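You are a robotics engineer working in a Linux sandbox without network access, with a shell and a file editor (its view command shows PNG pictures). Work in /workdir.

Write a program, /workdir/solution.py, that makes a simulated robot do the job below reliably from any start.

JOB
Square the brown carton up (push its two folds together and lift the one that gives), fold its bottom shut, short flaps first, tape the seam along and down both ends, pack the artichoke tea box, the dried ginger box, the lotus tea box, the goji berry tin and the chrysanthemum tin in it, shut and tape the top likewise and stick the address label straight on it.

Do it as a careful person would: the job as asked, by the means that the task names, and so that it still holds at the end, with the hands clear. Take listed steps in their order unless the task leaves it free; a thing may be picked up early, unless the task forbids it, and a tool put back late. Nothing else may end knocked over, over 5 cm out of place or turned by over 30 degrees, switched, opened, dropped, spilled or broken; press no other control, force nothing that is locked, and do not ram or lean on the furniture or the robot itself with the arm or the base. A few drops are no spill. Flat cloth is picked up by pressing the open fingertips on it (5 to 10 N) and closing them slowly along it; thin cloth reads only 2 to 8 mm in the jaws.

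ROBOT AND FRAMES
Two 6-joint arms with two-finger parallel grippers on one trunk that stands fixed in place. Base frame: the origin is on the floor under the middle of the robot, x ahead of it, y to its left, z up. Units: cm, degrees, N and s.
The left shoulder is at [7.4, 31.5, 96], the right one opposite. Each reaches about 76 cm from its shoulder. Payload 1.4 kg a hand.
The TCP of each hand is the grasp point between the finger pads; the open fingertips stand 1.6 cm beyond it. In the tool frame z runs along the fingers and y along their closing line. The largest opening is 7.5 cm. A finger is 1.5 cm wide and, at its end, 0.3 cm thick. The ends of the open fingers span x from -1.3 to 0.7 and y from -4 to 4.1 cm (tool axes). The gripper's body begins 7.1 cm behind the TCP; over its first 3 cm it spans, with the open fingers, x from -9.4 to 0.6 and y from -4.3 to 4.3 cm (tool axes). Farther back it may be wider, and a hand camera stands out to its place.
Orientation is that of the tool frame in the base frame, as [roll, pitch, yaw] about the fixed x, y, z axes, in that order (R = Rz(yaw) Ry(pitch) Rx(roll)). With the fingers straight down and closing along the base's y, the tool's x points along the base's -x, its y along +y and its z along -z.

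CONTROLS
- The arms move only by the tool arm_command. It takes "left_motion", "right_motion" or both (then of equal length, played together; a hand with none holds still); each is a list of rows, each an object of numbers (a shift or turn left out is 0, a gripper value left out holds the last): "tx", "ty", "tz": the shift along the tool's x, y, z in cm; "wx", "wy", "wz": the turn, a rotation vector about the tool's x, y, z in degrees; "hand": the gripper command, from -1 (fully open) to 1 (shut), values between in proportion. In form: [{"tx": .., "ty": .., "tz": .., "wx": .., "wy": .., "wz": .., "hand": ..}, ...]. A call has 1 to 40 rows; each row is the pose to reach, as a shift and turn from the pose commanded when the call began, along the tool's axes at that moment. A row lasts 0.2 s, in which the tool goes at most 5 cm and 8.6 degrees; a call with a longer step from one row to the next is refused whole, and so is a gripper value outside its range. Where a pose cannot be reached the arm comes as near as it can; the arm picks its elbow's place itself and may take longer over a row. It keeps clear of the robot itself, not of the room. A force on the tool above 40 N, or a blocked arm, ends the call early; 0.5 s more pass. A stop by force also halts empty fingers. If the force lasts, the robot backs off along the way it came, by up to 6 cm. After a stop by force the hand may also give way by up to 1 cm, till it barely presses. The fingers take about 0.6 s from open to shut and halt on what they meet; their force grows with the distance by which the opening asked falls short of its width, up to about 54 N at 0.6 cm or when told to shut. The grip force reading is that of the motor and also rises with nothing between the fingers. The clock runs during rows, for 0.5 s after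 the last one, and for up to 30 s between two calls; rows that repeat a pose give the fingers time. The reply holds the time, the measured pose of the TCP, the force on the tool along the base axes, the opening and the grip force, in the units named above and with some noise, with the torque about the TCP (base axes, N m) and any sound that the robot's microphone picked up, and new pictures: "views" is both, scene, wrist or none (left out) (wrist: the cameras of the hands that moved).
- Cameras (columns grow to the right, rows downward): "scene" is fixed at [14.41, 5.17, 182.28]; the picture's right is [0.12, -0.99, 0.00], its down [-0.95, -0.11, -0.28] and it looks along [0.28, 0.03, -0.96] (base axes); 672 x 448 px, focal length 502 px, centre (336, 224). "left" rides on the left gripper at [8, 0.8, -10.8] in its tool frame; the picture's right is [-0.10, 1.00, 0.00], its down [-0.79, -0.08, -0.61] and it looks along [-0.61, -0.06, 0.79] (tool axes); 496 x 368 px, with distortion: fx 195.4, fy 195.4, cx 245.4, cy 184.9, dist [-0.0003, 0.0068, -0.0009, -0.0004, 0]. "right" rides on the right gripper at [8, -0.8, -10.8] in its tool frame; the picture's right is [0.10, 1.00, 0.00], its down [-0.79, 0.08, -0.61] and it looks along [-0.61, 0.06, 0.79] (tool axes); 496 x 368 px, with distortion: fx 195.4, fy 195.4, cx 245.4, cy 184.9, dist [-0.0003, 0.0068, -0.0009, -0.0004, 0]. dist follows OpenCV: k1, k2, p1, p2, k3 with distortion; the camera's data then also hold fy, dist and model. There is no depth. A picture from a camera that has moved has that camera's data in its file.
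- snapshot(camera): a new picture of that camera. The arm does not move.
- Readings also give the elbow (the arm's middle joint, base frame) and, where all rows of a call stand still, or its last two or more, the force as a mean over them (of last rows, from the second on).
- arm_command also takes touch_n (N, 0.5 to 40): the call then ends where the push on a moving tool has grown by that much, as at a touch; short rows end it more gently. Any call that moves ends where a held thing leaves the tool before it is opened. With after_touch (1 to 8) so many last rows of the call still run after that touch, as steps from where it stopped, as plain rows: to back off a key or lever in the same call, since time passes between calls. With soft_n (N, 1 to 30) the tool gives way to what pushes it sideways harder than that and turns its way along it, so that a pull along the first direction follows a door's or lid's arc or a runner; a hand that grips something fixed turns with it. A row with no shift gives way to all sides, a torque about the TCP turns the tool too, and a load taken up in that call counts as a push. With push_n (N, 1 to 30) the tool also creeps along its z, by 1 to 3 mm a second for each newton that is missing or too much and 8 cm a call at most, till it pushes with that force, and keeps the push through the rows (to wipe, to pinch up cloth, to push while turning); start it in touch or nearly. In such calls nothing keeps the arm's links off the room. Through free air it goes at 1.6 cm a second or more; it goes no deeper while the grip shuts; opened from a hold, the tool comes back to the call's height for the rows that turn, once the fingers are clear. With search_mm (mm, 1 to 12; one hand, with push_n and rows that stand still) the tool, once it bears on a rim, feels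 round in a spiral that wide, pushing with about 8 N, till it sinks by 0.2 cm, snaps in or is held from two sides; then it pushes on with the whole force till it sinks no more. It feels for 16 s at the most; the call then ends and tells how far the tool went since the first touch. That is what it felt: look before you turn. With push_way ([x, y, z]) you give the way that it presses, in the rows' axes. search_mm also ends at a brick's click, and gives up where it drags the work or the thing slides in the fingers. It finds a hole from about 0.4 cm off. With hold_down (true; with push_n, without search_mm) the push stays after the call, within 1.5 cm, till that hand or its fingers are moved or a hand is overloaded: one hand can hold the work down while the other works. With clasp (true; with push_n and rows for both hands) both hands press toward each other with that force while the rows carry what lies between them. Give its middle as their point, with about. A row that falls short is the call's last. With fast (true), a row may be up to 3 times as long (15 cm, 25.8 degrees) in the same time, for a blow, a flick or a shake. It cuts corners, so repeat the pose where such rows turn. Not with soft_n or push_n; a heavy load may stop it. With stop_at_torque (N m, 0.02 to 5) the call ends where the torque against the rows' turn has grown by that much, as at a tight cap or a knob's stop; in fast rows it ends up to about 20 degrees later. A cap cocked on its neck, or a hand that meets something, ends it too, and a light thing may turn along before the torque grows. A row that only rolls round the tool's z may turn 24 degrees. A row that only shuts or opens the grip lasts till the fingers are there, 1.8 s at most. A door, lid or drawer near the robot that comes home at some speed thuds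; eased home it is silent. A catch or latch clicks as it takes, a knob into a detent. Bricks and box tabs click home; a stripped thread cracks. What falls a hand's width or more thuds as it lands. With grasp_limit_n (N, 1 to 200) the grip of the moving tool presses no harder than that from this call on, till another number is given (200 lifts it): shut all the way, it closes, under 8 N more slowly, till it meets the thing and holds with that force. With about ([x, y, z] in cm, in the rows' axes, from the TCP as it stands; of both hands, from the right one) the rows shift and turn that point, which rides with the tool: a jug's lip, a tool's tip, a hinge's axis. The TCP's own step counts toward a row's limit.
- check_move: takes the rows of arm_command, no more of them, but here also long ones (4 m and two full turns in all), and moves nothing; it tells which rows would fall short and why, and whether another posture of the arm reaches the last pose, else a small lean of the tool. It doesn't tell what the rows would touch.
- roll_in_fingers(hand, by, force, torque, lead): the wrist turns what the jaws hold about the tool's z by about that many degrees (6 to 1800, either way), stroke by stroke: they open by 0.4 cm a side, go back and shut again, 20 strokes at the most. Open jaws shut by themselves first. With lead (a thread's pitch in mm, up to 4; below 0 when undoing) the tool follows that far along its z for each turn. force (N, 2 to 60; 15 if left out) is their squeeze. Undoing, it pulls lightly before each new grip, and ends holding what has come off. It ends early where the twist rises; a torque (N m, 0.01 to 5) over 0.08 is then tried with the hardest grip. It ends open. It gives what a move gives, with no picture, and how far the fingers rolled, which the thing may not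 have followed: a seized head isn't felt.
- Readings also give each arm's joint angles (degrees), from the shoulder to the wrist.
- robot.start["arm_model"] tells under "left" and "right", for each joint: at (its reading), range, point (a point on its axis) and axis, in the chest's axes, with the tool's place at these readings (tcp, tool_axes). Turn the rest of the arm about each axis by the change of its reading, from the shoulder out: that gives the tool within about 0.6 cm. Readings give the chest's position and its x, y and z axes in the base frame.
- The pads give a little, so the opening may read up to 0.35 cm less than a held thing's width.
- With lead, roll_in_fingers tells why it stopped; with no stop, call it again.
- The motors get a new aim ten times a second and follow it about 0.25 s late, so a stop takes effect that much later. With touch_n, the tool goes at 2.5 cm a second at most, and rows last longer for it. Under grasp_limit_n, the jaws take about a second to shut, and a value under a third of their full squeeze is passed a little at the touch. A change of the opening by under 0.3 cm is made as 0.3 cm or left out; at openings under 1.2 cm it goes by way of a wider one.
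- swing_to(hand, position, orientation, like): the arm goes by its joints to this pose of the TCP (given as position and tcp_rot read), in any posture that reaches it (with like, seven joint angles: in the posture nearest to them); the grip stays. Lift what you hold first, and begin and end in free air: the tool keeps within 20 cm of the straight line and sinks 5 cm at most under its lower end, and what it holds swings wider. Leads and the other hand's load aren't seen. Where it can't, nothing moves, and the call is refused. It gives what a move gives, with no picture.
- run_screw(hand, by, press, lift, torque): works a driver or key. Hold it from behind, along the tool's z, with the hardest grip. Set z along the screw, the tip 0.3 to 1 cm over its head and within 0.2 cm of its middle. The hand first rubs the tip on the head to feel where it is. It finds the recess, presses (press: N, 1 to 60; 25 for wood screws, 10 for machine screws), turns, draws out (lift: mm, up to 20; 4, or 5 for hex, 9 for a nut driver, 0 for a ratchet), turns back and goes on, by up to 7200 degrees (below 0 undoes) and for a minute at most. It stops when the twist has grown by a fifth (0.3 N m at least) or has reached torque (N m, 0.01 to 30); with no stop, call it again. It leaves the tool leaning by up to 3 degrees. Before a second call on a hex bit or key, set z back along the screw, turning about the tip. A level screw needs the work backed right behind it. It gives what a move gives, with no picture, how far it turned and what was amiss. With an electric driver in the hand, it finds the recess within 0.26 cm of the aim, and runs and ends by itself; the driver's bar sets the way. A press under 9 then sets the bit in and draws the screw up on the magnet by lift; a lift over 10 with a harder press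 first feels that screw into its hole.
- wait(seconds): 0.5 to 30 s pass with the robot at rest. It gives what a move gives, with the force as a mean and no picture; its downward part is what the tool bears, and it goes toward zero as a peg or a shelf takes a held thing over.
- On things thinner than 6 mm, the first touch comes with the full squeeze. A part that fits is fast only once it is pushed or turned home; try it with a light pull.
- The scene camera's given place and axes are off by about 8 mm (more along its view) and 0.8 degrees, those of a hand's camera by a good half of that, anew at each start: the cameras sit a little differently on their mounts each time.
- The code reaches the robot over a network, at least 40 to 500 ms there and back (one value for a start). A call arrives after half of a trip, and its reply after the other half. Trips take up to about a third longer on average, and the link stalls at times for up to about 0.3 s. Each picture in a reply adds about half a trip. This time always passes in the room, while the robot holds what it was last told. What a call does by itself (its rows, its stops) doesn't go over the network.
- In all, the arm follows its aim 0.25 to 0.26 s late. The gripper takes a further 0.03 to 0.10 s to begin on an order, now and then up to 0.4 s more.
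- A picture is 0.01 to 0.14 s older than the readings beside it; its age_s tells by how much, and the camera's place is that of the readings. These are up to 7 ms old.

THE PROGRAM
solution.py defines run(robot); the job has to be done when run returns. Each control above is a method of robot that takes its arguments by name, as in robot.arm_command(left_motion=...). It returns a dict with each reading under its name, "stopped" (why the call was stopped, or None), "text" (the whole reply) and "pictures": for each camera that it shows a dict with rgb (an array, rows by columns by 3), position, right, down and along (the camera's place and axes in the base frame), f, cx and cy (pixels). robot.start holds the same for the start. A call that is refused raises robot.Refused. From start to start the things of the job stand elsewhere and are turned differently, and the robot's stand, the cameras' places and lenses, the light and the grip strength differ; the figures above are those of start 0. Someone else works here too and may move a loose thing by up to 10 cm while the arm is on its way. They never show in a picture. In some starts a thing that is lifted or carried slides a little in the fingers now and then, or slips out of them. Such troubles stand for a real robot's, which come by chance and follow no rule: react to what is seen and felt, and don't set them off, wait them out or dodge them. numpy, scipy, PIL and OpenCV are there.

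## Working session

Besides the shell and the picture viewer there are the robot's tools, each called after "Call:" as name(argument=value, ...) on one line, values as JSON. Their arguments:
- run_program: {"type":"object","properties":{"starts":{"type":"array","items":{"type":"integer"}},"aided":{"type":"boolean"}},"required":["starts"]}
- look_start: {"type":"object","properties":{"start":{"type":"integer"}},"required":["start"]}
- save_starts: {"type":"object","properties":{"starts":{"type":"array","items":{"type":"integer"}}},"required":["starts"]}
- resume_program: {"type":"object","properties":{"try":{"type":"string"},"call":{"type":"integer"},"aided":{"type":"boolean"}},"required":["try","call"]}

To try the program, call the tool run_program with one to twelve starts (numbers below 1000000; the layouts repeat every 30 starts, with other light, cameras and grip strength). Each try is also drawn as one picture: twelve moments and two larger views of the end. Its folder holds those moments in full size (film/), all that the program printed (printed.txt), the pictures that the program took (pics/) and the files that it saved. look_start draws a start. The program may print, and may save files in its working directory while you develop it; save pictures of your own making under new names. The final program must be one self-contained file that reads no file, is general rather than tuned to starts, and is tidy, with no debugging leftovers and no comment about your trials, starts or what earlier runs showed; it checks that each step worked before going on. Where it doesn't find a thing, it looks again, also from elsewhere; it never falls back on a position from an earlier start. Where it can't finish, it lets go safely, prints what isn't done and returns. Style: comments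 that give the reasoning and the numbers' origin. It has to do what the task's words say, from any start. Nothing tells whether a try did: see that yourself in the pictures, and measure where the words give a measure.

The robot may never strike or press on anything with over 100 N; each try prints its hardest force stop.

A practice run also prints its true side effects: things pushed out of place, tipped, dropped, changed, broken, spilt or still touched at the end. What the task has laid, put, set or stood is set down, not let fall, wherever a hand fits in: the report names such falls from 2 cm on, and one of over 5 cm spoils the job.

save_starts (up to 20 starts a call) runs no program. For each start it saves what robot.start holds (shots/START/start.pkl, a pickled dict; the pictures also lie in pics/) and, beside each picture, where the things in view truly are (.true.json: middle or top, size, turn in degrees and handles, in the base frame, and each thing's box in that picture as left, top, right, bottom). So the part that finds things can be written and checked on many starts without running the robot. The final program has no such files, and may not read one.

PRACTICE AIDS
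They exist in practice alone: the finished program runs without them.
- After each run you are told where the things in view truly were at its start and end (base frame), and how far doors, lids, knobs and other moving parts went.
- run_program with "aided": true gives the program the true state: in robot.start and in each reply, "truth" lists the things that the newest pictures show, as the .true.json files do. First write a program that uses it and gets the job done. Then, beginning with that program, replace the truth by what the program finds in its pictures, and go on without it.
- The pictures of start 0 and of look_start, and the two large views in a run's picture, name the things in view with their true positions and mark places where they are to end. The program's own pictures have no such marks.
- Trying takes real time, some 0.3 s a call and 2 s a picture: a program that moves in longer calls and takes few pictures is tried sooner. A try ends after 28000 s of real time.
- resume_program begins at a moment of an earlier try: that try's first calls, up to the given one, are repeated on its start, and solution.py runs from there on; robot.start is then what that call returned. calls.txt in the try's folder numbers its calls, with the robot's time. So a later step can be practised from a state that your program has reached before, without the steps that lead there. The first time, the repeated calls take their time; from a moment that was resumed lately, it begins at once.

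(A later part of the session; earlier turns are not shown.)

```bash
cd /workdir; sed -n 960,1260p tmp/final.py
```

```text
            if name not in self.casts:
                self.casts[name] = view.colour_cast()
            view.cast = self.casts[name]
            self.hide_arms(view)
            self.views.append(view)
        return self.views

    def hide_arms(self, view, *also):
        arms, camera = self.arms, self.camera(view)
        balls = np.vstack([arms.chain[s].body(arms.chain[s].solve([arms.pose(s)]), hand_balls(arms.width(s)))[0] for s in SIDES if s != view.name])
        view.hide(camera, balls, [part for name in (*SIDES, *also) for part in self.parts(name)])

    def rates(self, view):
        """How fast each part moves past the camera with each number of the filter, as a twist about the base's origin."""
        def frames(name):
            owners = {name, name[:-4], *(held for held, side in self.world.holder.items() if name == side + ' arm')}
            return [self.camera(view)] + [part.pose for owner in present if owner in owners for part in self.parts(owner)], owners

        parts = self.everything(view)
        present, rates = list(dict.fromkeys(part.owner for part in parts)), np.zeros((len(parts), 6, len(self.cov)))
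        for name, slot in self.slots.items():
            before, owners = frames(name)
            for k in np.flatnonzero(self.cov[slot, slot]):
                step = 0.01 * np.eye(len(slot))[k]
                self.nudge(name, step)
                after, _ = frames(name)
                self.nudge(name, -step)
                spins = np.array([b.R @ a.R.T for a, b in zip(before, after)])[:, [2, 0, 1], [1, 2, 0]]
                twists = np.c_[[b.p - a.p for a, b in zip(before, after)] - np.cross(spins, [a.p for a in before]), spins] / 0.01
                rates[[part.owner in owners for part in parts], :, slot[k]] = twists[1:]
                rates[:, :, slot[k]] -= twists[0]
        return rates

    def measure(self, view, rates, reach):
        """For each point of the outlines: how it moves with the filter's numbers, the edges near it, and how much it counts."""
        self.hide_arms(view)
        parts = self.everything(view)
        outline = Outline(view, self.camera(view), parts)
        lever = np.c_[outline.outward, np.cross(outline.points, outline.outward)] * outline.scale[:, None]
        noise = np.hypot(0.7, 0.1 * outline.scale)  # pixels: the picture's, and a millimetre of the shapes'
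        worth = 1 / (2 + np.bincount(outline.part)[outline.part] / 12)  # the points of one part err alike
        owners = np.array([part.owner for part in parts])[outline.part]
        return (np.einsum('ni,nij->nj', lever, rates[outline.part]), *outline.match(view, reach), noise, worth, owners, outline.inner)

    def fit(self, views, reaches=(26, 9, 4)):
        """Each point takes the edge that suits best, first loosely and then ever more strictly."""
        rates, total = [self.rates(view) for view in views], np.zeros(len(self.cov))
        for reach in reaches:
            slopes, offsets, strengths, noise, worth, owners, inner = map(
                np.concatenate, zip(*[self.measure(view, rate, reach) for view, rate in zip(views, rates)]))
            spread = np.minimum(((slopes @ self.cov) * slopes).sum(1), (reach / 2.2) ** 2)
            step = np.zeros(len(total))
            for loose in (1, 1, 0.6, 0.35, 0.2, 0.1, 0.05, 0, 0):
                variance = noise ** 2 + loose * spread
                chances = strengths * np.exp(-(offsets - (slopes @ step)[:, None]) ** 2 / (3 * variance[:, None]))
                shares = chances / (0.12 + chances.sum(1, keepdims=True)) * (worth / variance)[:, None]
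                gain = np.linalg.solve(np.eye(len(total)) + self.cov @ (slopes.T * shares.sum(1) @ slopes), self.cov)
                step = gain @ (slopes.T @ ((shares * offsets).sum(1) + shares.sum(1) * (slopes @ total))) - total
            total += step
            for name, slot in self.slots.items():
                self.nudge(name, step[slot])
        self.cov = (gain + gain.T) / 2
        found, counts = np.minimum(chances.max(1) / 0.35, 1), np.where(inner, 0.3, 1)
        self.seen = {name: (found @ (counts * (owners == name)), counts[owners == name].sum()) for name in set(owners)}

    def fit_all(self, views, reach=26):
        """The scene camera goes first: it errs least, and brings the hands' cameras within reach of the right edges."""
        self.fit([view for view in views if view.name == 'scene'] or views, (reach, 5))
        self.fit(views, (max(reach, 14), 8, 4))

    def quality(self, name):
        """The share of a thing's outline that the last fit found, marked down where little of it is in view."""
        found, points = self.seen.get(name, (0, 0))
        return found / (points + 4)

    def evidence(self):
        """An outline in the right place is found to about 0.72 of its length, and one in a wrong place to about 0.38."""
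        return sum(found - 0.55 * points for found, points in self.seen.values())

    def search(self, views, name, shifts, changes):
        """Move a thing to where its material lies within its outline and not beyond. Tries each change at each shift."""
        anchor, best = self.parts(name)[0].pose.p, (-np.inf, None)
        for change in changes:
            self.nudge(name, change)
            parts = self.parts(name)
            ways = shifts + (anchor - parts[0].pose.p) * (name != 'carton' and name not in self.world.holder)
            scores = np.zeros(len(ways))
            for view in views:
                camera = self.camera(view)
                outline = Outline(view, camera, parts, everywhere=True)
                outer = np.flatnonzero(~outline.inner)
                stride = len(outer) // 50 + 1
                outer = outer[::stride]
                for material in set(outline.material[outer]):
                    pick = outer[outline.material[outer] == material]
                    within, beyond = (view.project(camera, ways[:, None] + outline.points[pick] + gap * outline.outward[pick]) for gap in (-0.8, 0.8))
                    clear = view.inside(within) & view.inside(beyond) & view.free(within) & view.free(beyond)
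                    scores += stride * ((sample(view.map(material), within) ** 2 - sample(view.map(material), beyond) ** 2 - 0.2) * clear).sum(1)
            self.nudge(name, -change)
            if scores.max() > best[0]:
                best = scores.max(), change + np.pad(ways[scores.argmax()], (0, len(change) - 3))
        self.nudge(name, best[1])

    def search_carton(self, views, span_x, span_y):
        self.search(views, 'carton', grid(span_x, span_y), turns(range(-48, 49, 6), 11))
        self.search(views, 'carton', grid(1.5, 1.5, 0.5), turns((-4, -2, 0, 2, 4), 11))

    def sweep(self, views, name, angles, within=200):
        """Search the table for a thing, wherever its material shows and no other thing accounts for that."""
        part = self.parts(name)[0]
        others = [other for other in self.everything(views[0]) if other.owner not in (name, 'label feeder', 'carton') and other.material != 'wood']
        points = self.world.places['table'] @ (grid(32, 54) + [30, -52, part.pose.p[2] - TABLE])
        shows = np.zeros(len(points), bool)
        for view in views:
            self.hide_arms(view, *['tape gun'] * (name in GOODS))  # its tape and its handle have the colours of two goods
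            camera = self.camera(view)
            pixels = view.project(camera, points)
            like = sample(view.map(part.material), pixels.reshape(65, -1, 2))
            shows |= ((cv2.dilate(like, np.ones((3, 3))).ravel() > 0.7) & view.inside(pixels) & view.free(pixels)
                      & np.isinf(entries(others, camera.p, points).min(1)))
        for block in self.world.room(without=(name, 'label feeder')):
            shows &= block.gap(np.c_[points, np.full(len(points), 2)][:, None]) > (0 if part.material == 'orange' else -4)
        shifts = points[shows] - part.pose.p
        self.search(views, name, np.vstack([0 * X, shifts[np.linalg.norm(shifts, axis=1) < within]]), turns(angles))
        self.search(views, name, grid(1.5, 1.5, 0.5), turns((-6, -3, 0, 3, 6)))

    def save(self):
        return copy.deepcopy((self.world.carton, self.world.places, self.skew, self.arms.fault, self.slots, self.cov, self.seen))

    def restore(self, state):
        self.world.carton, self.world.places, self.skew, self.arms.fault, self.slots, self.cov, self.seen = copy.deepcopy(state)

    # ------------------------------------------------------------ looking

    def survey(self):
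        """Find everything: the big things from above, which sets the hands' cameras right, and then the small
        ones in all pictures, since the arms hide some from above. Gives the names of those not found."""
        world, views = self.world, self.take(*CAMERAS)
        world.carton, world.places = None, {'table': spot(28, 50, 0)}
        self.doubt('table', on_table(2, 1.5), anew=True)
        self.search(views[:1], 'table', grid(16, 16), turns((0,)))
        middle = world.places['table'] @ Pose([25, -52, 0])
        world.places['instruction board'] = middle @ Pose(13 * X)
        self.doubt('instruction board', on_table(1.5, 4), anew=True)
        self.search(views[:1], 'instruction board', grid(12, 12), turns(range(-16, 17, 4)))
        world.carton = Carton(middle @ Pose(-9 * X))
        self.doubt('carton', carton_doubt(1.5, 5), anew=True)
        self.search_carton(views[:1], 16, 32)
        self.fit(views[:1])
        self.fit(views[1:])
        for name, (height, _) in LOOSE.items():
            world.places[name] = middle + height * Z
            self.find(views, name)
        self.fit(views, (12, 6, 4))
        # All else is built on the table and the carton, so more is asked of them.
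        return [name for name in ('table', 'carton') if self.quality(name) < 0.58] + [name for name in LOOSE if not self.sure(name)]

    def find(self, views, name, within=200):
        place = self.world.places[name]
        self.doubt(name, on_table(1.2, 8 * (name not in TINS)), anew=True)
        self.sweep(views, name, LOOSE[name][1] - (wrap(yaw_of(self.world.places[name]), 180) if name == 'address label' else 0), within)
        if name in GOODS and within < 200 and place.gap(self.world.places[name])[0] > 3:  # it may be off the cutting board now
            self.doubt(name, on_table(0, 0, 0.4))
        if name == 'address label' and abs(self.world.places[name].p[2] - LABEL_TOP) < 1:
            self.world.places['label feeder'] = self.world.places[name] @ FEEDER_PLACE
            self.doubt('label feeder', on_table(1.2, 5), anew=True)

    def sure(self, name):
        """Well matched, and by edges that fix its turn (the gun's round roll alone does not)."""
        yaw = self.slots[name][5]
        return self.quality(name) > (0.5 if name == 'carton' else 0.42) and self.cov[yaw, yaw] < (5 if name in GOODS else 2) ** 2

    def place(self, name):
        place, holder = self.world.places[name], self.world.holder.get(name)
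        return self.arms.pose(holder) @ place if holder else place

    def look(self, name, views, enough, searches, guesses=()):
        """Fit everything from where it is believed to be, first to the nearest edges and then to farther ones too, and
        again after each guess. Unless the thing then matches well enough, also after each search. Keep the best."""
        for side in SIDES:  # the joints' errors change with the posture, by up to 0.6 degrees
            posture = np.array(self.arms.reply[side + '_joint angles'])
            self.doubt(side + ' arm', np.full(6, min(0.6, 0.1 + norm(posture - self.postures.get(side, posture)) / 150)))
            self.postures[side] = posture
        before, results = self.save(), []
        for change, reach in [(None, 6), (None, 26)] + [(change, 14) for change in (*guesses, *searches)]:
            if change in searches and self.quality(name) > enough:
                break
            self.restore(before)
            if change:
                change(views)
            self.fit_all(views, reach)
            handicap = 0.035 * self.seen.get(name, (0, 0))[1] * bool(change)  # things mostly stay where they are
            results.append((self.evidence() - handicap, len(results), self.save()))
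            self.restore(max(results)[2])

    def accept(self, name, before):
        """A fit that failed would mislead the next one."""
        if not self.sure(name):
            self.restore(before)
            self.seen = {}
        return self.sure(name)

    def look_at(self, name, *cameras, within=15):
        """Someone may have moved it by 10 cm."""
        self.doubt(name, on_table(0.7, 5 * (name not in TINS)))
        before = self.save()
        self.look(name, self.take(*cameras), 0.86, [lambda views: self.find(views, name, within)])
        return self.accept(name, before)

    def look_at_held(self, name, was):
        """In the last pictures. Too little of it shows for a free fit, so that is only for a thing that has clearly slid."""
        views = [view for view in self.views if view.name in ('scene', self.world.holder[name])]
        slides = np.array([(x, 0, z, 0, angle, 0) for x in range(-3, 4) for z in (-1, 0, 1) for angle in range(-24, 25, 8)], float)
        self.world.places[name] = was
        for sigma in (SLIDE, 2.5 * SLIDE):
            self.doubt(name, sigma, anew=True)
            before = self.save()
            self.look(name, views, 0.5, [lambda views: self.search(views, name, np.zeros((1, 3)), slides)])
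            if was.gap(self.world.places[name])[1] < 2:
                break
        return self.accept(name, before)

    def look_at_carton(self, others=(), scan=(), within=11):
        """others: the other states that it may be in. scan: the flaps that may stand at any angle."""
        def suppose(state, views, search=False):
            self.world.carton = state.copy()
            self.doubt('carton', carton_doubt(1, 4, 0.5 if state.shut else 3, 4), anew=True)
            if search:
                self.search_carton(views, within, within)

        carton, guesses, before, views = self.world.carton.copy(), [], self.save(), self.take(*CAMERAS)
        if scan:
            sprung = carton.copy()
            sprung.set_flaps(SPRUNG, *[wall for wall in ('near', 'far') if wall in scan and carton.flaps['upper', wall] > 72])
            guesses = [functools.partial(self.scan_flaps, scan)] + [functools.partial(suppose, sprung)] * (sprung.flaps != carton.flaps)
        suppose(carton, views)
        self.look('carton', views, 0.62, [functools.partial(suppose, state, search=True) for state in (carton, *others)], guesses)
        best = self.world.carton.copy()
        if self.quality('carton') < 0.62 or best.place.gap(carton.place)[0] > 3:  # it has parallel edges some 2 cm apart, and the fit may have caught the wrong ones
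            suppose(best, views)
            self.look('carton', views, 0.68, [functools.partial(suppose, best.copy(place=best.place @ Pose(2.2 * out))) for out in OUT.values()])
        self.settle(self.slots['carton'][7:])  # the hands will move the flaps
        return self.accept('carton', before)

    def scan_flaps(self, walls, views):
        """Fit the carton without these flaps, and then try each at every angle."""
        def score(wall, angle):
            flaps['upper', wall], total = angle, 0
            for view in views:
                outline = Outline(view, self.camera(view), self.parts('carton'))
                offsets, strengths = outline.match(view, 6)
                total += (np.minimum((strengths * np.exp(-(offsets / 3.5) ** 2)).max(1) / 0.35, 1) - 0.5) @ np.where(outline.inner, 0.3, 1)
            return total

        self.world.carton.set_flaps(0, *walls)
        self.left_out = {('upper', wall) for wall in walls}
        self.fit_all(views, 14)
        flaps = self.world.carton.flaps
        for wall in walls:
            self.left_out.discard(('upper', wall))
            flaps['upper', wall] = max(range(-14, 91, 8), key=functools.partial(score, wall))
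        self.settle(self.slots['carton'][7:])
        self.doubt('carton', carton_doubt(0.3, 1, 0, 4))

    def values(self, image_of, points, normal):
        """A row for each of the last pictures: its values at points on a surface, or NaN where it does not show them well."""
        rows = []
        for view in self.views:
            camera = self.camera(view)
            pixels, rays = view.project(camera, points), camera.p - points
            shown = (view.inside(pixels) & view.free(pixels) & (rays @ normal > 0.25 * np.linalg.norm(rays, axis=1))
                     & (entries(self.everything(view), camera.p, points + 0.3 * normal).min(1) > 1))
            rows.append(np.where(shown, sample(image_of(view), pixels[None])[0], np.nan))
        return np.array(rows)

    def shows(self, material, points, normal):
        return np.fmax.reduce(self.values(lambda view: view.map(material), points, normal))

    def tint(self, points, aside, normal):
        """How much redder points are than the card on either side of them."""
        here, *beside = (self.values(lambda view: view.chroma[..., 0], points + k * aside, normal) for k in (0, 1, -1))
        return np.fmax.reduce(here - (np.fmin(*beside) + np.fmax(*beside)) / 2)


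def grid(span_x, span_y, step=1.0):
    return np.array([(x, y, 0) for x in np.arange(-span_x, span_x + 0.01, step) for y in np.arange(-span_y, span_y + 0.01, step)])


def turns(angles, size=6):
    return np.outer(angles, np.eye(size)[5])


# ---------------------------------------------------------------- how the hands stand for each piece of work
# Each pose is given in the axes of what is worked on. The leans are those that keep the joints
# off their ends and the hand's body and camera off the flaps.

def tips(point, R, force=(0, 0, 0), at=None):
    return tip_at(vec(*point), R).pushing(force, at)


def dragging(floor, side, up=0):
```

```bash
cd /workdir; sed -n 1260,1560p tmp/final.py
```

```text
def dragging(floor, side, up=0):
    """A fingertip on the flat carton, near each end of its upper layer. Far out the hand has to
    point ahead; near the robot its camera would then meet the base plate."""
    pitch = np.interp(floor.p[0], [35, 45], [0, 15])
    if side == 'left':
        return floor @ tips((2.5, 7, 0.85 + up), tool(0, pitch, -15))
    return floor @ tips((2.5, -19, 1.2 + up), tool(20, pitch, 15))


LEFT_FOLD, RIGHT_FOLD = vec(0, 11.26, 0.15), vec(0, -26.8, 0.4)  # fingertips against the flat carton's folds
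SPACER = 1.45  # with this opening and the outer finger on the table, the inner one meets the right fold halfway up


def at_left_fold(point, push=0, down=0):
    return tips(point, tool(0, 8, -21), (0, -push, -down))


def at_right_fold(point, shear=FLAT, push=0, down=0, pitch=12):
    """The right fold swings about the far end of its wall."""
    return tips(point + WIDE * vec(0, cos(FLAT) - cos(shear), sin(shear) - sin(FLAT)), tool(0, pitch, 24), (0, push, -down))


def lifting(tilt, flap, along=4.5, hand=None, reach=0):
    """The right hand on the flap of the lying carton's upper wall, seen from the edge that the
    carton stands up about. The flap points at the robot (0) or up (90)."""
    hand = flap if hand is None else hand
    point = turn(tilt * Y) @ vec(-reach, 0, WIDE + 1.5 * CARD) + along * vec(-cos(flap), 0, sin(flap))
    return tips(point, frame(vec(cos(hand), 0, -sin(hand)) * cos(30) + Y * sin(30), -vec(sin(hand), 0, cos(hand))))


def hanging(reach):
    """How the carton is lifted clear: the tilt at which the hand is right over the edge, and how far beyond the edge's
    final place that should be. Once clear it swings to 75 degrees, which takes the edge back toward the robot."""
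    return math.degrees(math.atan2(reach, WIDE + 1.5 * CARD)), 0.75 * (WIDE * sin(75) - reach * cos(75))


def folding_short(side, angle, force=0, off=0):
    """A shut hand pushing a short flap (rim axes). Deeper in, it pushes nearer the hinge."""
    lean = 21 - angle / 11
    R = turn(-lean * X) @ tool(0, 33) if side == 'left' else turn(lean * X) @ tool(90, 20)
    along = max(4.6, 5.8 - 0.65 * (angle / 90) ** 2)
    return tips(on_flap(side, angle, along, 0.5 + off), R, -force * flap_normal(side, angle))


def holding_short(up=0, force=0):
    """The open left hand leans so that one fingertip presses the right flap down and the flank
    of the other the left flap. That spans 9.8 cm, and the gap between the flaps is 7.2."""
    R = turn(-25 * X) @ tool(0, 32)
    return Pose(vec(3.2, -5, up - 0.4) - R @ vec(0, -4.05, 1.6), R).pushing(-force * Z)


BOTH = 3.2  # the opening with which one hand holds both long flaps


def rolling(wall, angle, back=0, force=(0, 0, 0), hand=None, opening=CARD):
    """A hand that pinches a flap and turns with it, so that nothing shoves the carton: the left one for the
    short flaps, the right one from the end for the long flaps (low for the near one, to pass the end of the
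    far one). If it turns less than the flap (hand), it is open and only its outer finger bears on the flap."""
    hand = angle if hand is None else hand
    if wall in ('near', 'far'):
        upright, along = tool(90, 66 if wall == 'near' else 55), -(8 + back / 2) * Y
    else:
        upright, along = tool(0, 33), (1 - back / 2) * X
    face = on_flap(wall, angle, 5.7 + back, CARD / 2 + 0.3 * sin(angle - hand))
    return tips(face - opening / 2 * flap_normal(wall, hand) + along, turn(hand * np.cross(OUT[wall], Z)) @ upright, force)


def pressing(wall, angle=90, force=0):
    return rolling(wall, angle, 0, -force * flap_normal(wall, angle), 0, BOTH)


def holding_long(up=0, force=0, x=-2.2):
    """The shut left hand on a folded long flap, as a rule the near one."""
    return tips((x, 3, 0.45 + up), tool(0, 50), -force * Z)


# The right hand holds the carton against the gun by friction. Near a corner it would be a mere pivot, so it presses
# as nearly in line with the roller as there is room for, and pushes a little against it: (x, y, push along y).
BRACES = dict(right=(3.8, -7.5, -2), top=(5.5, -8, 0), left=(0.5, -7, 3))


def bracing(stretch, up=0, force=0):
    """The shut hand comes from the far side of the seam, spun so that its wedge points away from the gun."""
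    x, y, against = BRACES[stretch]
    return tips((x, y, 0.35 + up), tool(116, 70, 0, 45), (0, against * bool(force), -force))


GUN_GRIP = Pose([-18.5, 3.1, -1], frame([sin(10), 0, -cos(10)], -Y))  # the left hand in the gun's axes


def gun_over(x, y, z, lean):
    """The gun with its roller over the seam (rim axes); it lays tape toward +y, and the handle leans that way.
    Once level it also rolls a little, which keeps the hand off the table and the wrist off its stop."""
    along = -Z * cos(lean) - Y * sin(lean)
    return Pose([x, y, z], turn(7 * (lean >= 90) * Y) @ np.column_stack([along, np.cross(-X, along), -X]))


TOP, END = CARD / 2 + ROLLER_R, LONG / 2 + CARD + ROLLER_R  # the roller's middle on the top and on an end wall
TAIL = -5.5  # how far the tape goes down each end, as on the instruction board
# The roller's way as (x, y, z, lean, push along y, push down, speed). So soft an arm cannot press round a corner, so the
# roller takes both in the air. It leans over the right corner as far as its side plate allows and lies level for the left end.
# The tape takes only within 1.2 cm of the seam's line, and the push on the left end bends the arm sideways by 0.9: hence x.
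TAPE_RIGHT = [(0.3, -LONG / 2, TOP + 2.5, 12, 0, 0, 16), (0.3, -END - 2, TOP + 1.5, 8, 0, 0, 10), (0.3, -END - 2, TAIL + 1, 8, 0, 0, 12),
              (0.3, -END, TAIL + 1, 8, 0, 0, 3), (0.3, -END, TAIL + 1, 8, 5.5, 0, 4), (0.3, -END, -0.8, 8, 5.5, 0, 4),
              (0.3, 0.6 - END, TOP + 1.2, 8, 0, 0, 5), (0.3, -10.4, TOP + 1, 10, 0, 0, 6), (0.3, -10, TOP, 10, 0, 6, 5)]
TAPE_TOP = [(0.2, -5, TOP, 12, 1, 6, 5), (0.1, 2, TOP, 22, 1, 6, 6), (0, 5, TOP, 36, 1, 6, 8), (0, 8, TOP, 52, 0.5, 6, 8)]
TAPE_LEFT = [(0.2, 9, TOP, 68, 0, 5, 8), (0.4, 10, TOP, 78, 0, 0, 8), (0.8, END + 1.2, TOP, 90, 0, 0, 8), (0.9, END + 1.2, -1.6, 94, 0, 0, 8),
             (0.9, END, -1.6, 94, -6.5, 0, 5), (0.9, END, TAIL + 0.4, 92, -6.5, 1.5, 4), (0.9, END, TAIL + 0.2, 92, -6.5, 1.5, 0.5),
             (0.9, END + 2, TAIL + 0.7, 90, 0, 0, 8), (0, END + 3, 7, 45, 0, 0, 16)]
SIDESTEPS = (0, 0.7, -0.7)  # if the tape has not taken, the next strip runs a little to one side, then to the other


def aloft(hand):
    """Held level, the gun bends the wrist by 8 degrees, and at the end of a call the robot may take
    that for a blocked arm. So in free air the hand dips (rim axes), which shortens the gun's lever by a third."""
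    return Pose(hand.p - [6, 0, 3], turn(35 * Y) @ hand.R)


CLASPS = dict(left=(1, 38, 25, 45), right=(-1, 40, 60, 120))


def clasping(side, force=0, off=0):
    """A fingertip against an end wall, seen from the point midway between the hands. The rest
    of the hand stays beyond the wall's plane, so that the carton can turn past it."""
    sign, lean, swing, spin = CLASPS[side]
    back = vec(-cos(swing), 0, sin(swing))
    R = frame(-sign * Y * sin(lean) - back * cos(lean), np.cross(back, Y)) @ turn(spin * Z)
    return tips(sign * (LONG / 2 + CARD + 0.3 + off) * Y, R, -sign * force * Y)


# The clasp lies this far from the far wall and over the table: level with the carton's centre of
# gravity and 4.5 cm on this side of it, so that the lifted carton tips away by its own weight.
CLASP_BACK, CLASP_UP = 12.4, 11.6


def laying_down(start, end):
    """The point between the hands while they lift the standing carton, tip it and let it down on its far wall."""
    first = start @ Pose([WIDE / 2 + CARD - CLASP_BACK, 0, CLASP_UP])
    foot = end @ Pose(-(HIGH / 2 + FLAP) * X)
    arc = [foot @ Pose(turn(tilt * Y) @ vec(-CLASP_BACK, 0, CLASP_UP) + up * Z, turn(hands * Y))
           for tilt, hands, up in ((35, 42, 2.4), (45, 44, 0.6), (55, 44, 0), (67, 44, 0), (79, 44, 0), (90, 44, 0))]
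    middle = first.toward(arc[0], 0.4)
    return [first, first + 1.5 * Z, middle + (arc[0].p[2] - 1.5 - middle.p[2]) * Z] + arc


FLOOR = 1.5 * CARD - HIGH  # of the upright carton, below its rim
# Places in the carton as (x, y, pitch), in two rows. The hand is 20 cm long in a 22 cm opening,
# so it reaches the ends pitched, with its camera toward the middle.
SLOTS = {'box': [(3.5, 6, 35), (3.5, -6, 35), (-3.5, 6.4, 35)], 'tin': [(-3.5, -0.3, 0), (-3.5, -7.2, 37)]}
GRIP_UP = 0.8  # the TCP over the middle of a thing
PAD = 0.6  # the middle of an upright finger's pad lies this far beside the TCP
OVER_FLAPS = HIGH + FLAP + 1


def packing(slot, up=0):
    """The hand comes down in the middle. Below, it leans so that its outer finger runs along the wall
    and the wrist's motor keeps off the far flap."""
    x, y, pitch = slot
    share = np.interp(up, [5, 11], [1, 0])
    lean = share * (16 if x > 0 else -8) + np.interp(up, [11, OVER_FLAPS], [0, 14])
    return Pose([share * x, y, FLOOR + BOX[2] / 2 + GRIP_UP + 0.3 + up], turn(-lean * Y) @ tool(90 * np.sign(y), pitch))


DRAWN = 11  # how far a thing that is out of reach is drawn nearer


def hooking(pitch, spin, nearer=0, up=0):
    """The shut fingers slant across a thing's far edge, in axes at its middle that point away from
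    the robot. Pulled by that edge it is also pressed down a little, so that it does not tip."""
    return tips((BOX[1] / 2 + 2 - nearer, 0, BOX[2] / 2 - 1 + up), tool(0, pitch, 0, spin))


# The right hand's ways to pinch the label, in the label's axes, the most level first. It overhangs the feeder's peel plate by 2.4 cm.
PINCHED = 1.5
LABEL_GRIPS = [tip_at(vec(PINCHED - LABEL[0] / 2, 0, 0.2), tool(yaw, pitch, 0, 90)) for pitch in (66, 58, 50) for yaw in (0, 12, -12, 24, -24)]
LABEL_PLACE = Pose([3.1, 0, CARD / 2], turn(90 * Z))  # beside the seam and along it (rim axes), as on the instruction board


def tilted(grip, pitch):
    """The same grip with the fingers turned to another pitch about the pinch."""
    pinch = Pose((PINCHED - LABEL[0] / 2) * X)
    return pinch @ Pose(R=turn((math.degrees(math.acos(-grip.R[2, 2])) - pitch) * Y)) @ pinch.inv() @ grip


def labelling(grip, up):
    """The hand that holds the label's near end so far over its place, while the far end lies there."""
    free = LABEL[0] - PINCHED
    # Pinched askew, the label hangs a quarter as much askew. From 24 degrees the finger turns it back as it draws out.
    twist = np.interp(heading(grip.R[:, 2]), (-12, 12, 24), (-3, 3, 0))
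    return LABEL_PLACE @ Pose(R=turn(-twist * Z)) @ (tilted(grip, 64) + (free - math.sqrt(free ** 2 - min(up, 4) ** 2), 0, 0.5 + up))


DABS = [(3, 0), (0, 0), (-4.3, 0), (-4.3, 2.4), (0, 2.4), (4.3, 2.4), (4.3, -2.4), (0, -2.4), (-4.3, -2.4)]  # from the middle outward


def smoothing(along, across, up=0, force=0):
    """The shut left hand on the label."""
    return tips(LABEL_PLACE @ vec(along, across, 0.3 + up), tool(0, 30, -12), -force * Z)


# ---------------------------------------------------------------- the job

REST = dict(left=Pose([27, 36, 102], tool(-35, 25)), right=Pose([27, -36, 102], tool(35, 25)))
LOOKOUTS = [REST] + [dict(left=Pose([x, y, z], tool(-yaw, pitch)), right=Pose([x, -y, z], tool(yaw, pitch)))
                     for x, y, z, yaw, pitch in ((27, 47, 99, 35, 15), (38, 26, 103, 10, 28))]
SHUT = dict(left=0, right=0)
ATTEMPTS = 5


class Job:
    """Each step starts from what was last seen, so that it can be taken up again after a mishap."""

    def __init__(self, robot):
        self.world = World()
        self.arms = Arms(robot, self.world.obstacles)
        self.eyes = Eyes(robot, self.arms, self.world)
        self.homes, self.fallen = {}, set()  # where each thing was picked up, and those that have slipped out
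        self.packed, self.label_grip, self.site = [], None, None
        self.maybe = []  # the other states that the carton may be in if a step goes wrong
        self.flaps_held = self.taped = False
        self.bad_strips = 0

    @property
    def carton(self):
        return self.world.carton

    def steps(self):
        return [('finding the things', self.survey),
                ('squaring the carton', self.square),
                ('standing it bottom up', self.stand_bottom_up),
                ('folding the bottom shut', self.fold_shut),
                ('taping the bottom', self.tape),
                ('laying it on its side', self.lay_down),
                ('standing it upright', self.stand_upright),
                *[('packing', self.pack_next)] * len(GOODS),
                ('folding the top shut', self.fold_shut),
                ('taping the top', self.tape),
                ('sticking the label on', self.stick_label),
                ('smoothing the label', self.smooth_label)]

    def attempt(self, step):
        for tries in range(ATTEMPTS):
            try:
                if tries:
                    self.let_go(keep=['address label'])  # it would cling to the fingers
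                    self.take_stock()
                step()
                self.maybe = []
                return
            except Trouble as trouble:
                if tries == ATTEMPTS - 1:
                    raise

    # ------------------------------------------------------------ looking

    def survey(self):
        for poses in LOOKOUTS:
            self.arms.travel(SHUT, **poses)
            before = self.eyes.save()
            missing = self.eyes.survey()
            if not missing:
                return
            self.eyes.restore(before)
        raise Trouble('cannot find the ' + ', '.join(missing))

    def take_stock(self):
        if self.carton:
            for poses in LOOKOUTS:
                self.arms.travel(SHUT, **poses)
                found = self.eyes.look_at_carton(others=self.maybe, scan=() if self.carton.lying or self.taped else OUT, within=18)
                if found:
                    return
            raise Trouble('cannot find the carton')

    def see(self, **doubts):
        found = self.eyes.look_at_carton(**doubts)
        if not found:
            raise Trouble('the carton is not as expected')

    def approach(self, opening=None, scan=(), **goals):
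        """Go to poses near the carton and look at it from there."""
        place = self.carton.place
        self.arms.travel(opening, **goals)
        self.see(scan=scan)
        far, round_ = place.gap(self.carton.place)
        if far > 3 or round_ > 12:
            raise Trouble('the carton has moved')

    def reach_for(self, name, side, opening, choose_way):
        """Bring the open fingers round a thing, again if it has been moved meanwhile.
        The way there, in the thing's axes, starts where the hand looks at it and ends in the grip. Gives the grip."""
        arms = self.arms
        for _ in range(5):
            *lead, grip = choose_way()
            try:
                arms.travel({side: opening}, **{side: self.world.places[name] @ lead[0]})
            except Trouble:  # perhaps it is not there at all
                self.seek(name)
                raise
            if self.shift_of(name, side, grip) < 2:
                place = self.world.places[name]
```

```bash
cd /workdir; sed -n 1560,1840p tmp/final.py
```

```text
                place = self.world.places[name]
                arms.try_move(**{side: [place @ pose for pose in (*lead[1:], grip)]}, speed=7, rest=1)
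                # Between the fingers it may hardly show; then the grip will tell.
                if arms.tip(side)[2] < (place @ grip @ TIP)[2] + 1.5 and not self.shift_of(name, side, grip) > 1.5:
                    return grip
                arms.try_move(**{side: [place @ pose for pose in lead[::-1]]}, speed=10)
            self.seek(name)
        raise Trouble('the %s does not stay in place' % name)

    def shift_of(self, name, side, grip):
        """How far a thing is from where it was last seen, with 6 degrees as 1 cm; NaN if it does not show."""
        before = self.world.places[name]
        found = self.eyes.look_at(name, 'scene', side)
        far, round_ = (before @ grip).gap(self.world.places[name] @ grip)
        return max(far, round_ / 6) if found else math.nan

    def seek(self, name):
        """A good may also have fallen into the carton."""
        for poses in LOOKOUTS + [dict(left=self.carton.rim @ packing(slot, OVER_FLAPS)) for slot in SLOTS['box'][:2] if name in GOODS]:
            self.arms.travel(**poses)
            found = self.eyes.look_at(name, *CAMERAS, within=100)
            if found and self.in_carton(name):
                raise Trouble('the %s has fallen into the carton' % name)
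            if found:
                return
        raise Trouble('cannot find the ' + name)

    def viewpoint(self, side, point, normal):
        """A comfortable pose from which a hand's camera looks squarely at a point, past its fingers."""
        arms, mount = self.arms, self.eyes.mount[side]
        poses, merits = [], []
        for _ in range(500):
            way = unit(normal + 0.5 * Z + arms.dice.normal(0, 0.4, 3))
            eye = point + arms.dice.uniform(17, 28) * way
            R = tool(heading(point - eye) + arms.dice.uniform(-45, 45), arms.dice.uniform(0, 55), arms.dice.uniform(-15, 15))
            pose = Pose(eye - R @ mount.p, R)
            across, down, ahead = (pose @ mount).inv() @ point
            if abs(across) < 0.9 * ahead and -0.65 * ahead < down < 0.5 * abs(across) - 0.2 * ahead:
                poses.append(pose)
                merits.append(2.5 * way @ normal - pose.gap(arms.goal[side])[0] / 150)
        eases = arms.ease(side, poses, self.world.obstacles(), hand_balls(arms.width(side)))
        return poses[int(np.argmax(np.minimum(eases, 2.5) + merits))]

    # ------------------------------------------------------------ holding and letting go

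    def hold(self, name, side, grip, balls):
        place, home = self.world.places[name], self.homes.get(name)
        if not home or home.gap(place)[0] > 3 and name not in self.fallen:  # where someone else has put it, it belongs
            self.homes[name] = place
        self.world.places[name], self.world.holder[name] = grip.inv(), side
        self.eyes.doubt(name, SLIDE, anew=True)
        self.arms.held[side] = np.c_[grip.inv() @ balls[:, :3], balls[:, 3]]

    def release(self, name, place):
        side = self.world.holder.pop(name)
        self.world.places[name] = place
        self.eyes.doubt(name, on_table(1, 8 * (name not in TINS)), anew=True)
        self.arms.load[side], self.arms.held[side] = None, np.zeros((0, 4))

    def still_holds(self, name):
        if self.arms.width(self.world.holder[name]) < GRIPPED[name] - 1:
            self.release(name, self.homes[name])
            self.fallen.add(name)
        return name in self.world.holder

    def check_held(self, name):
        if not self.still_holds(name):
            raise Trouble('the %s has slipped out' % name)

    def put_back(self, name):
        arms, side = self.arms, self.world.holder[name]
        home = self.homes[name] @ self.world.places[name].inv()
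        arms.travel(**{side: home + 8 * Z})
        arms.try_move(**{side: [home + 2.5 * Z, home]}, speed=7)
        self.release(name, self.homes[name])
        arms.try_move(**{side: home}, speed=4)
        arms.grip(side, min(GRIPPED[name] + 2.6, 7.5), grasp_limit_n=200)
        arms.try_move(**{side: home + 9 * Z}, speed=12)
        self.eyes.look_at(name, 'scene', side)

    def draw_back(self, side):
        """Out of touch: along the fingers and up, as far as there is room for that."""
        arms, pose = self.arms, self.arms.pose(side)
        if min(block.gap(arms.balls(side, pose)[0, 4:]) for block in self.world.obstacles()) < 2:
            backs = (0,) if side in self.world.holder.values() else (3.5, 0)
            ways = [[pose @ Pose(-back * Z) + rise * Z for rise in (0.5, up)] for up in (6, 3) for back in backs]
            eases = arms.ease(side, [way[-1] for way in ways], self.world.room(), arms.hand(side))
            arms.try_move(**{side: ways[int(np.argmax(np.minimum(eases, 0.5)))]}, speed=8)

    def let_go(self, keep=()):
        """Draw both hands back from whatever they touch, and put back what they hold."""
        arms, holder = self.arms, self.world.holder
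        self.flaps_held = False
        if self.carton and not self.taped:  # folded flaps spring back by two fifths, and the long ones hold the short ones down
            pinned = self.flap('near') > 36
            for wall in OUT:
                rest = SPRUNG if wall in ('near', 'far') else 90 if pinned else 66
                self.carton.set_flaps(min(self.flap(wall), rest), wall)
        held = [name for name in sorted(set(holder) - set(keep)) if self.still_holds(name)]
        for side in SIDES:
            if side not in holder.values() and 0.1 < arms.width(side) < 1:
                arms.try_move(**{side: arms.pose(side)}, opening={side: 2}, rest=2)
            self.draw_back(side)
        for name in held:
            self.put_back(name)
        arms.travel(SHUT, **REST)

    def give_up(self):
        for _ in range(3):
            with contextlib.suppress(Trouble):
                return self.let_go()

    # ------------------------------------------------------------ where to work

    def ease(self, hands, shapes=(), hold=(), without=()):
        """How comfortable each of some plans is, in cm: the least gap between the room and the hands'
        poses, the carton's shapes or (on the table) the points in hold. hands: (side, balls, poses of each plan)."""
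        blocks = self.world.room(without)
        eases = [self.arms.ease(side, [p for plan in plans for p in plan], blocks, balls).reshape(len(plans), -1).min(1)
                 for side, balls, plans in hands]
        if len(shapes):
            eases += [block.gap(np.array(shapes)) for block in blocks]
        if len(hold):
            eases.append(self.world.from_edge(np.array(hold)).min(1))
        return np.min(eases, axis=0)

    def best_place(self, ease, guess, spread=(3, 3, 5), pull=0.03):
        """A random search, ever finer, for a place that is comfortable (3 cm is plenty) and near the guess."""
        guess = best = vec(*guess.p[:2], yaw_of(guess))
        for scale, count in ((2, 100), (1, 40), (0.6, 30), (0.35, 30), (0.2, 20)):
            tries = np.vstack([best, best + self.arms.dice.normal(0, scale, (count, 3)) * spread])
            eases = np.minimum(ease([spot(*t) for t in tries]), 3)
            pick = np.argmax(eases - pull * np.linalg.norm((tries - guess) * [1, 1, 0.4], axis=1))
            best = tries[pick]
        return spot(*best), eases[pick]

    def ease_at(self, places, hands, shape, hold=(), without=()):
        """The same for work whose poses, shape and footing are given in the axes of its place."""
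        return self.ease([(side, balls, [[place @ p for p in poses] for place in places]) for side, balls, poses in hands],
                         [np.c_[place @ shape[:, :3], shape[:, 3]] for place in places],
                         [place @ np.array(hold) for place in places] if len(hold) else (), without)

    # ------------------------------------------------------------ squaring

    def ease_to_square(self, floors):
        return np.max([self.ease_to_push(floors, pitch) for pitch in (12, 26)], axis=0)

    def ease_to_push(self, floors, pitch):
        right = [at_right_fold(RIGHT_FOLD - Y * (shear == FLAT), shear, pitch=pitch) for shear in (FLAT, 20, 45, 90)]
        hands = [('left', hand_balls(0), [at_left_fold(LEFT_FOLD + Y)]), ('right', hand_balls(SPACER), right)]
        shape = Carton(Pose(-WIDE / 2 * Y)).points()
        return self.ease_at(floors, hands, shape, [LEFT_FOLD - 2 * X, RIGHT_FOLD - 2 * X])

    def ease_to_overbend(self, floors):
        edge = Pose((HIGH / 2 + FLAP) * X)
        hands = [('left', hand_balls(0), [at_left_fold(LEFT_FOLD + Y)]),
                 ('right', hand_balls(SPACER), [at_right_fold(RIGHT_FOLD, shear) for shear in (90, 135)]),
                 ('right', hand_balls(5), [edge @ lifting(0, 0, along, 30, HIGH + FLAP) for along in (4.3, 10.5)])]
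        shape = np.vstack([Carton(Pose(-WIDE / 2 * cos(shear) * Y), shear=shear).points() for shear in (90, 135)])
        return self.ease_at(floors, hands, shape, [LEFT_FOLD - 4 * X, -LEFT_FOLD - 4 * X])

    def square(self):
        for force in (17, 22, 27):
            if self.carton.shear < 8:
                self.drag_into_place()
            if abs(self.carton.shear - 90) > 12:
                self.push_folds(force)
            if abs(self.carton.shear - 90) < 12:
                return
        raise Trouble('the carton does not stay square')

    def drag_into_place(self):
        """The hands need room beside both folds."""
        arms = self.arms
        goal, best = self.best_place(self.ease_to_square, self.carton.floor.toward(spot(41, -1, 0), 0.5))
        for _ in range(4):
            floor = self.carton.floor
            if self.ease_to_square([floor])[0] > min(0.6 * best, best - 0.3, 1.5):
                return
            self.approach(SHUT, **{s: dragging(floor, s, 7) for s in SIDES})
            floor = self.carton.floor
            way = self.drag_way(floor, goal)
            arms.try_move(**{s: [dragging(floor, s, 2), dragging(floor, s, -0.6)] for s in SIDES}, speed=10)
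            pressed = {s: [dragging(floor, s).pushing(-4.5 * Z)] for s in SIDES}
            for place in way:
                for s in SIDES:
                    pose = dragging(place, s)
                    slide = pose.p - pressed[s][-1].p
                    pressed[s].append(pose.pushing(2.4 * slide / max(norm(slide), 0.3) - 4.5 * Z))
            arms.try_move(**pressed, speed=8, spin=15)
            arms.move(**{s: [Pose(arms.pose(s).p, arms.goal[s].R) + up * Z for up in (0, 7)] for s in SIDES})
            self.carton.place = goal @ Pose(-WIDE / 2 * Y)
            self.see()

    def drag_way(self, start, goal):
        """Straight, or round a corner if the flat carton would brush something."""
        shape, ways = Carton(Pose(-WIDE / 2 * Y)).points(), []
        for along_x, along_y, turned in ((0.5, 0.5, 0.5), (1, 0, 0), (1, 0, 1), (0, 1, 0), (0, 1, 1), (0, 0, 1)):
            via = Pose(start.p + (goal.p - start.p) * [along_x, along_y, 0], start.toward(goal, turned).R)
            ways.append([start.toward(via, 0.5), via, via.toward(goal, 0.5), goal])
        eases = [min(self.ease_at(way, [], shape).min(), 1.5) for way in ways]
        return ways[int(np.argmax(eases))]

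    def push_folds(self, force):
        """Push the folds together and lift the right one; then bend the walls past square, as they spring back."""
        arms, floor, start = self.arms, self.carton.floor, self.carton.shear if self.carton.shear > 8 else FLAT
        pitch = max((12, 19, 26), key=lambda pitch: min(self.ease_to_push([floor], pitch)[0], 2))

        def both(left, right, shear, push, down=0):
            return dict(left=floor @ at_left_fold(left, push, 2), right=floor @ at_right_fold(right, shear, push, down, pitch))

        def beside(left, right, *ups):
            return dict(left=[floor @ at_left_fold(left + Y + up * Z) for up in ups],
                        right=[floor @ at_right_fold(right - Y + up * Z, start, pitch=pitch) for up in ups])

        def tips_at():
            return [floor.inv() @ arms.tip(side) for side in SIDES]

        def back_off():
            arms.move(**beside(left, right, 0.5, 7), speed=10)
            self.see(others=self.maybe)

        left, right = LEFT_FOLD, RIGHT_FOLD
        self.approach(dict(left=0, right=SPACER), **{s: poses[0] for s, poses in beside(left, right, 6).items()})
        floor = self.carton.floor
        self.maybe = [Carton(floor @ Pose(-WIDE / 2 * cos(shear) * Y), shear=shear) for shear in (FLAT, 15, 30, 50, 70, 90)]
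        if start == FLAT:  # the folds are 3 mm thin, so the fingertips take their height from the table
            arms.try_move(**beside(left, right, 2, -0.9), speed=4)
            left, right = (vec(*fold[:2], tip[2]) for fold, tip in zip((left, right), tips_at()))
            if left[2] > LEFT_FOLD[2] + 0.7 or right[2] > RIGHT_FOLD[2] + 0.8 + 0.7 * sin(pitch):
                return back_off()
            arms.try_move(**both(left, right, FLAT, 3, 2), speed=5)
            arms.try_move(**both(left, right, FLAT, 6), speed=5)
            left, right = tips_at()
            for shear, push in ((10, 10), (11, force), (20, 0.7 * force), (35, 8)):
                arms.try_move(**both(left, right, shear, push, push * sin(shear) / 2.5), speed=6, rest=2 if shear < 20 else 0)
                nearer = norm(left - right) - norm(np.subtract(*tips_at()))
                if nearer > 3:  # a finger has slipped over its fold
                    break
            if not 0.9 < nearer < 3:  # the folds come 1.7 cm nearer if it has opened this far
                arms.try_move(**both(left, right, FLAT, 2), speed=8)
                return back_off()
        else:
            arms.try_move(**beside(left, right, 2, 0), speed=4)
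            arms.try_move(**both(left, right, start, 3), speed=4)
        rising = [both(left, right, *stage) for stage in ((35, 8, 1.8), (55, 5.6, 3.6), (75, 4.8, 4.2), (90, 4.5, 4.6)) if stage[0] >= min(start, 90)]
        arms.try_move(**{s: [poses[s] for poses in rising] for s in SIDES}, speed=8)
        self.overbend(floor, left, right)

    def overbend(self, floor, left, right):
        """With a fingertip at each fold of the squared carton; left and right are where they met the flat one."""
        arms = self.arms
        floor, _ = self.best_place(self.ease_to_overbend, floor)
        arms.try_move(left=floor @ at_left_fold(left, 5.5, 1), right=floor @ at_right_fold(right, 90, 3.5, 4.6), speed=6, spin=10)

        def leaning(shear, onward, inward):
            return floor @ at_right_fold(right, shear, onward * sin(shear) + inward * cos(shear), inward * sin(shear) - onward * cos(shear))

        # From here the right hand's own weight on the wall keeps the carton from sliding.
        arms.try_move(left=floor @ at_left_fold(left, 2, 1), right=leaning(100, 2.5, 7), speed=6)
        arms.move(left=[floor @ at_left_fold(left + [0, 1, 1]), floor @ at_left_fold(left + [0, 4, 9])], speed=12)
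        self.world.carton = Carton(floor @ Pose(-WIDE / 2 * cos(100) * Y), shear=100)
        arms.travel(left=REST['left'])
        arms.try_move(right=[leaning(shear, 2.5, inward) for shear, inward in ((112, 5), (125, 4), (135, 3.5))], speed=8)
        arms.wait(8)  # the creases give a little more with time
        arms.move(right=[floor @ at_right_fold(right, shear, 0, down) for shear, down in ((125, 3), (112, 2), (100, 1.5), (90, 1))]
                  + [floor @ at_right_fold(right + [0, -4, 4], 90)], speed=8)
        self.world.carton = Carton(floor, shear=90)
        self.see(others=self.maybe)

    # ------------------------------------------------------------ turning the carton

    def ease_to_work(self, places, upright):
        """For all that is done to the standing carton."""
        carton = Carton(Pose(), lying=False, shear=90)
        carton.flaps['lower', 'near'] = 90 * upright
        rim, shut, gun = carton.rim, hand_balls(0), np.vstack([hand_balls(2.2), np.c_[GUN_GRIP.inv() @ GUN_BALLS[:, :3], GUN_BALLS[:, 3]]])
        edge = rim.inv() @ Pose(-(WIDE / 2 + CARD) * X)
        over, ahead = hanging(rim.p[2])
        stood = [edge @ lifting(90, 87, along, reach=rim.p[2]) + X for along in (4.5, 9.5)] + [edge @ lifting(over, 87, reach=rim.p[2]) + (ahead, 0, 3)]
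        taping = [(gun_over(*station[:4]) @ GUN_GRIP).pushing(GUN_WEIGHT * Z) for station in (*TAPE_RIGHT[1:3], *TAPE_LEFT[2:4], TAPE_LEFT[6], TAPE_LEFT[-2])]
```

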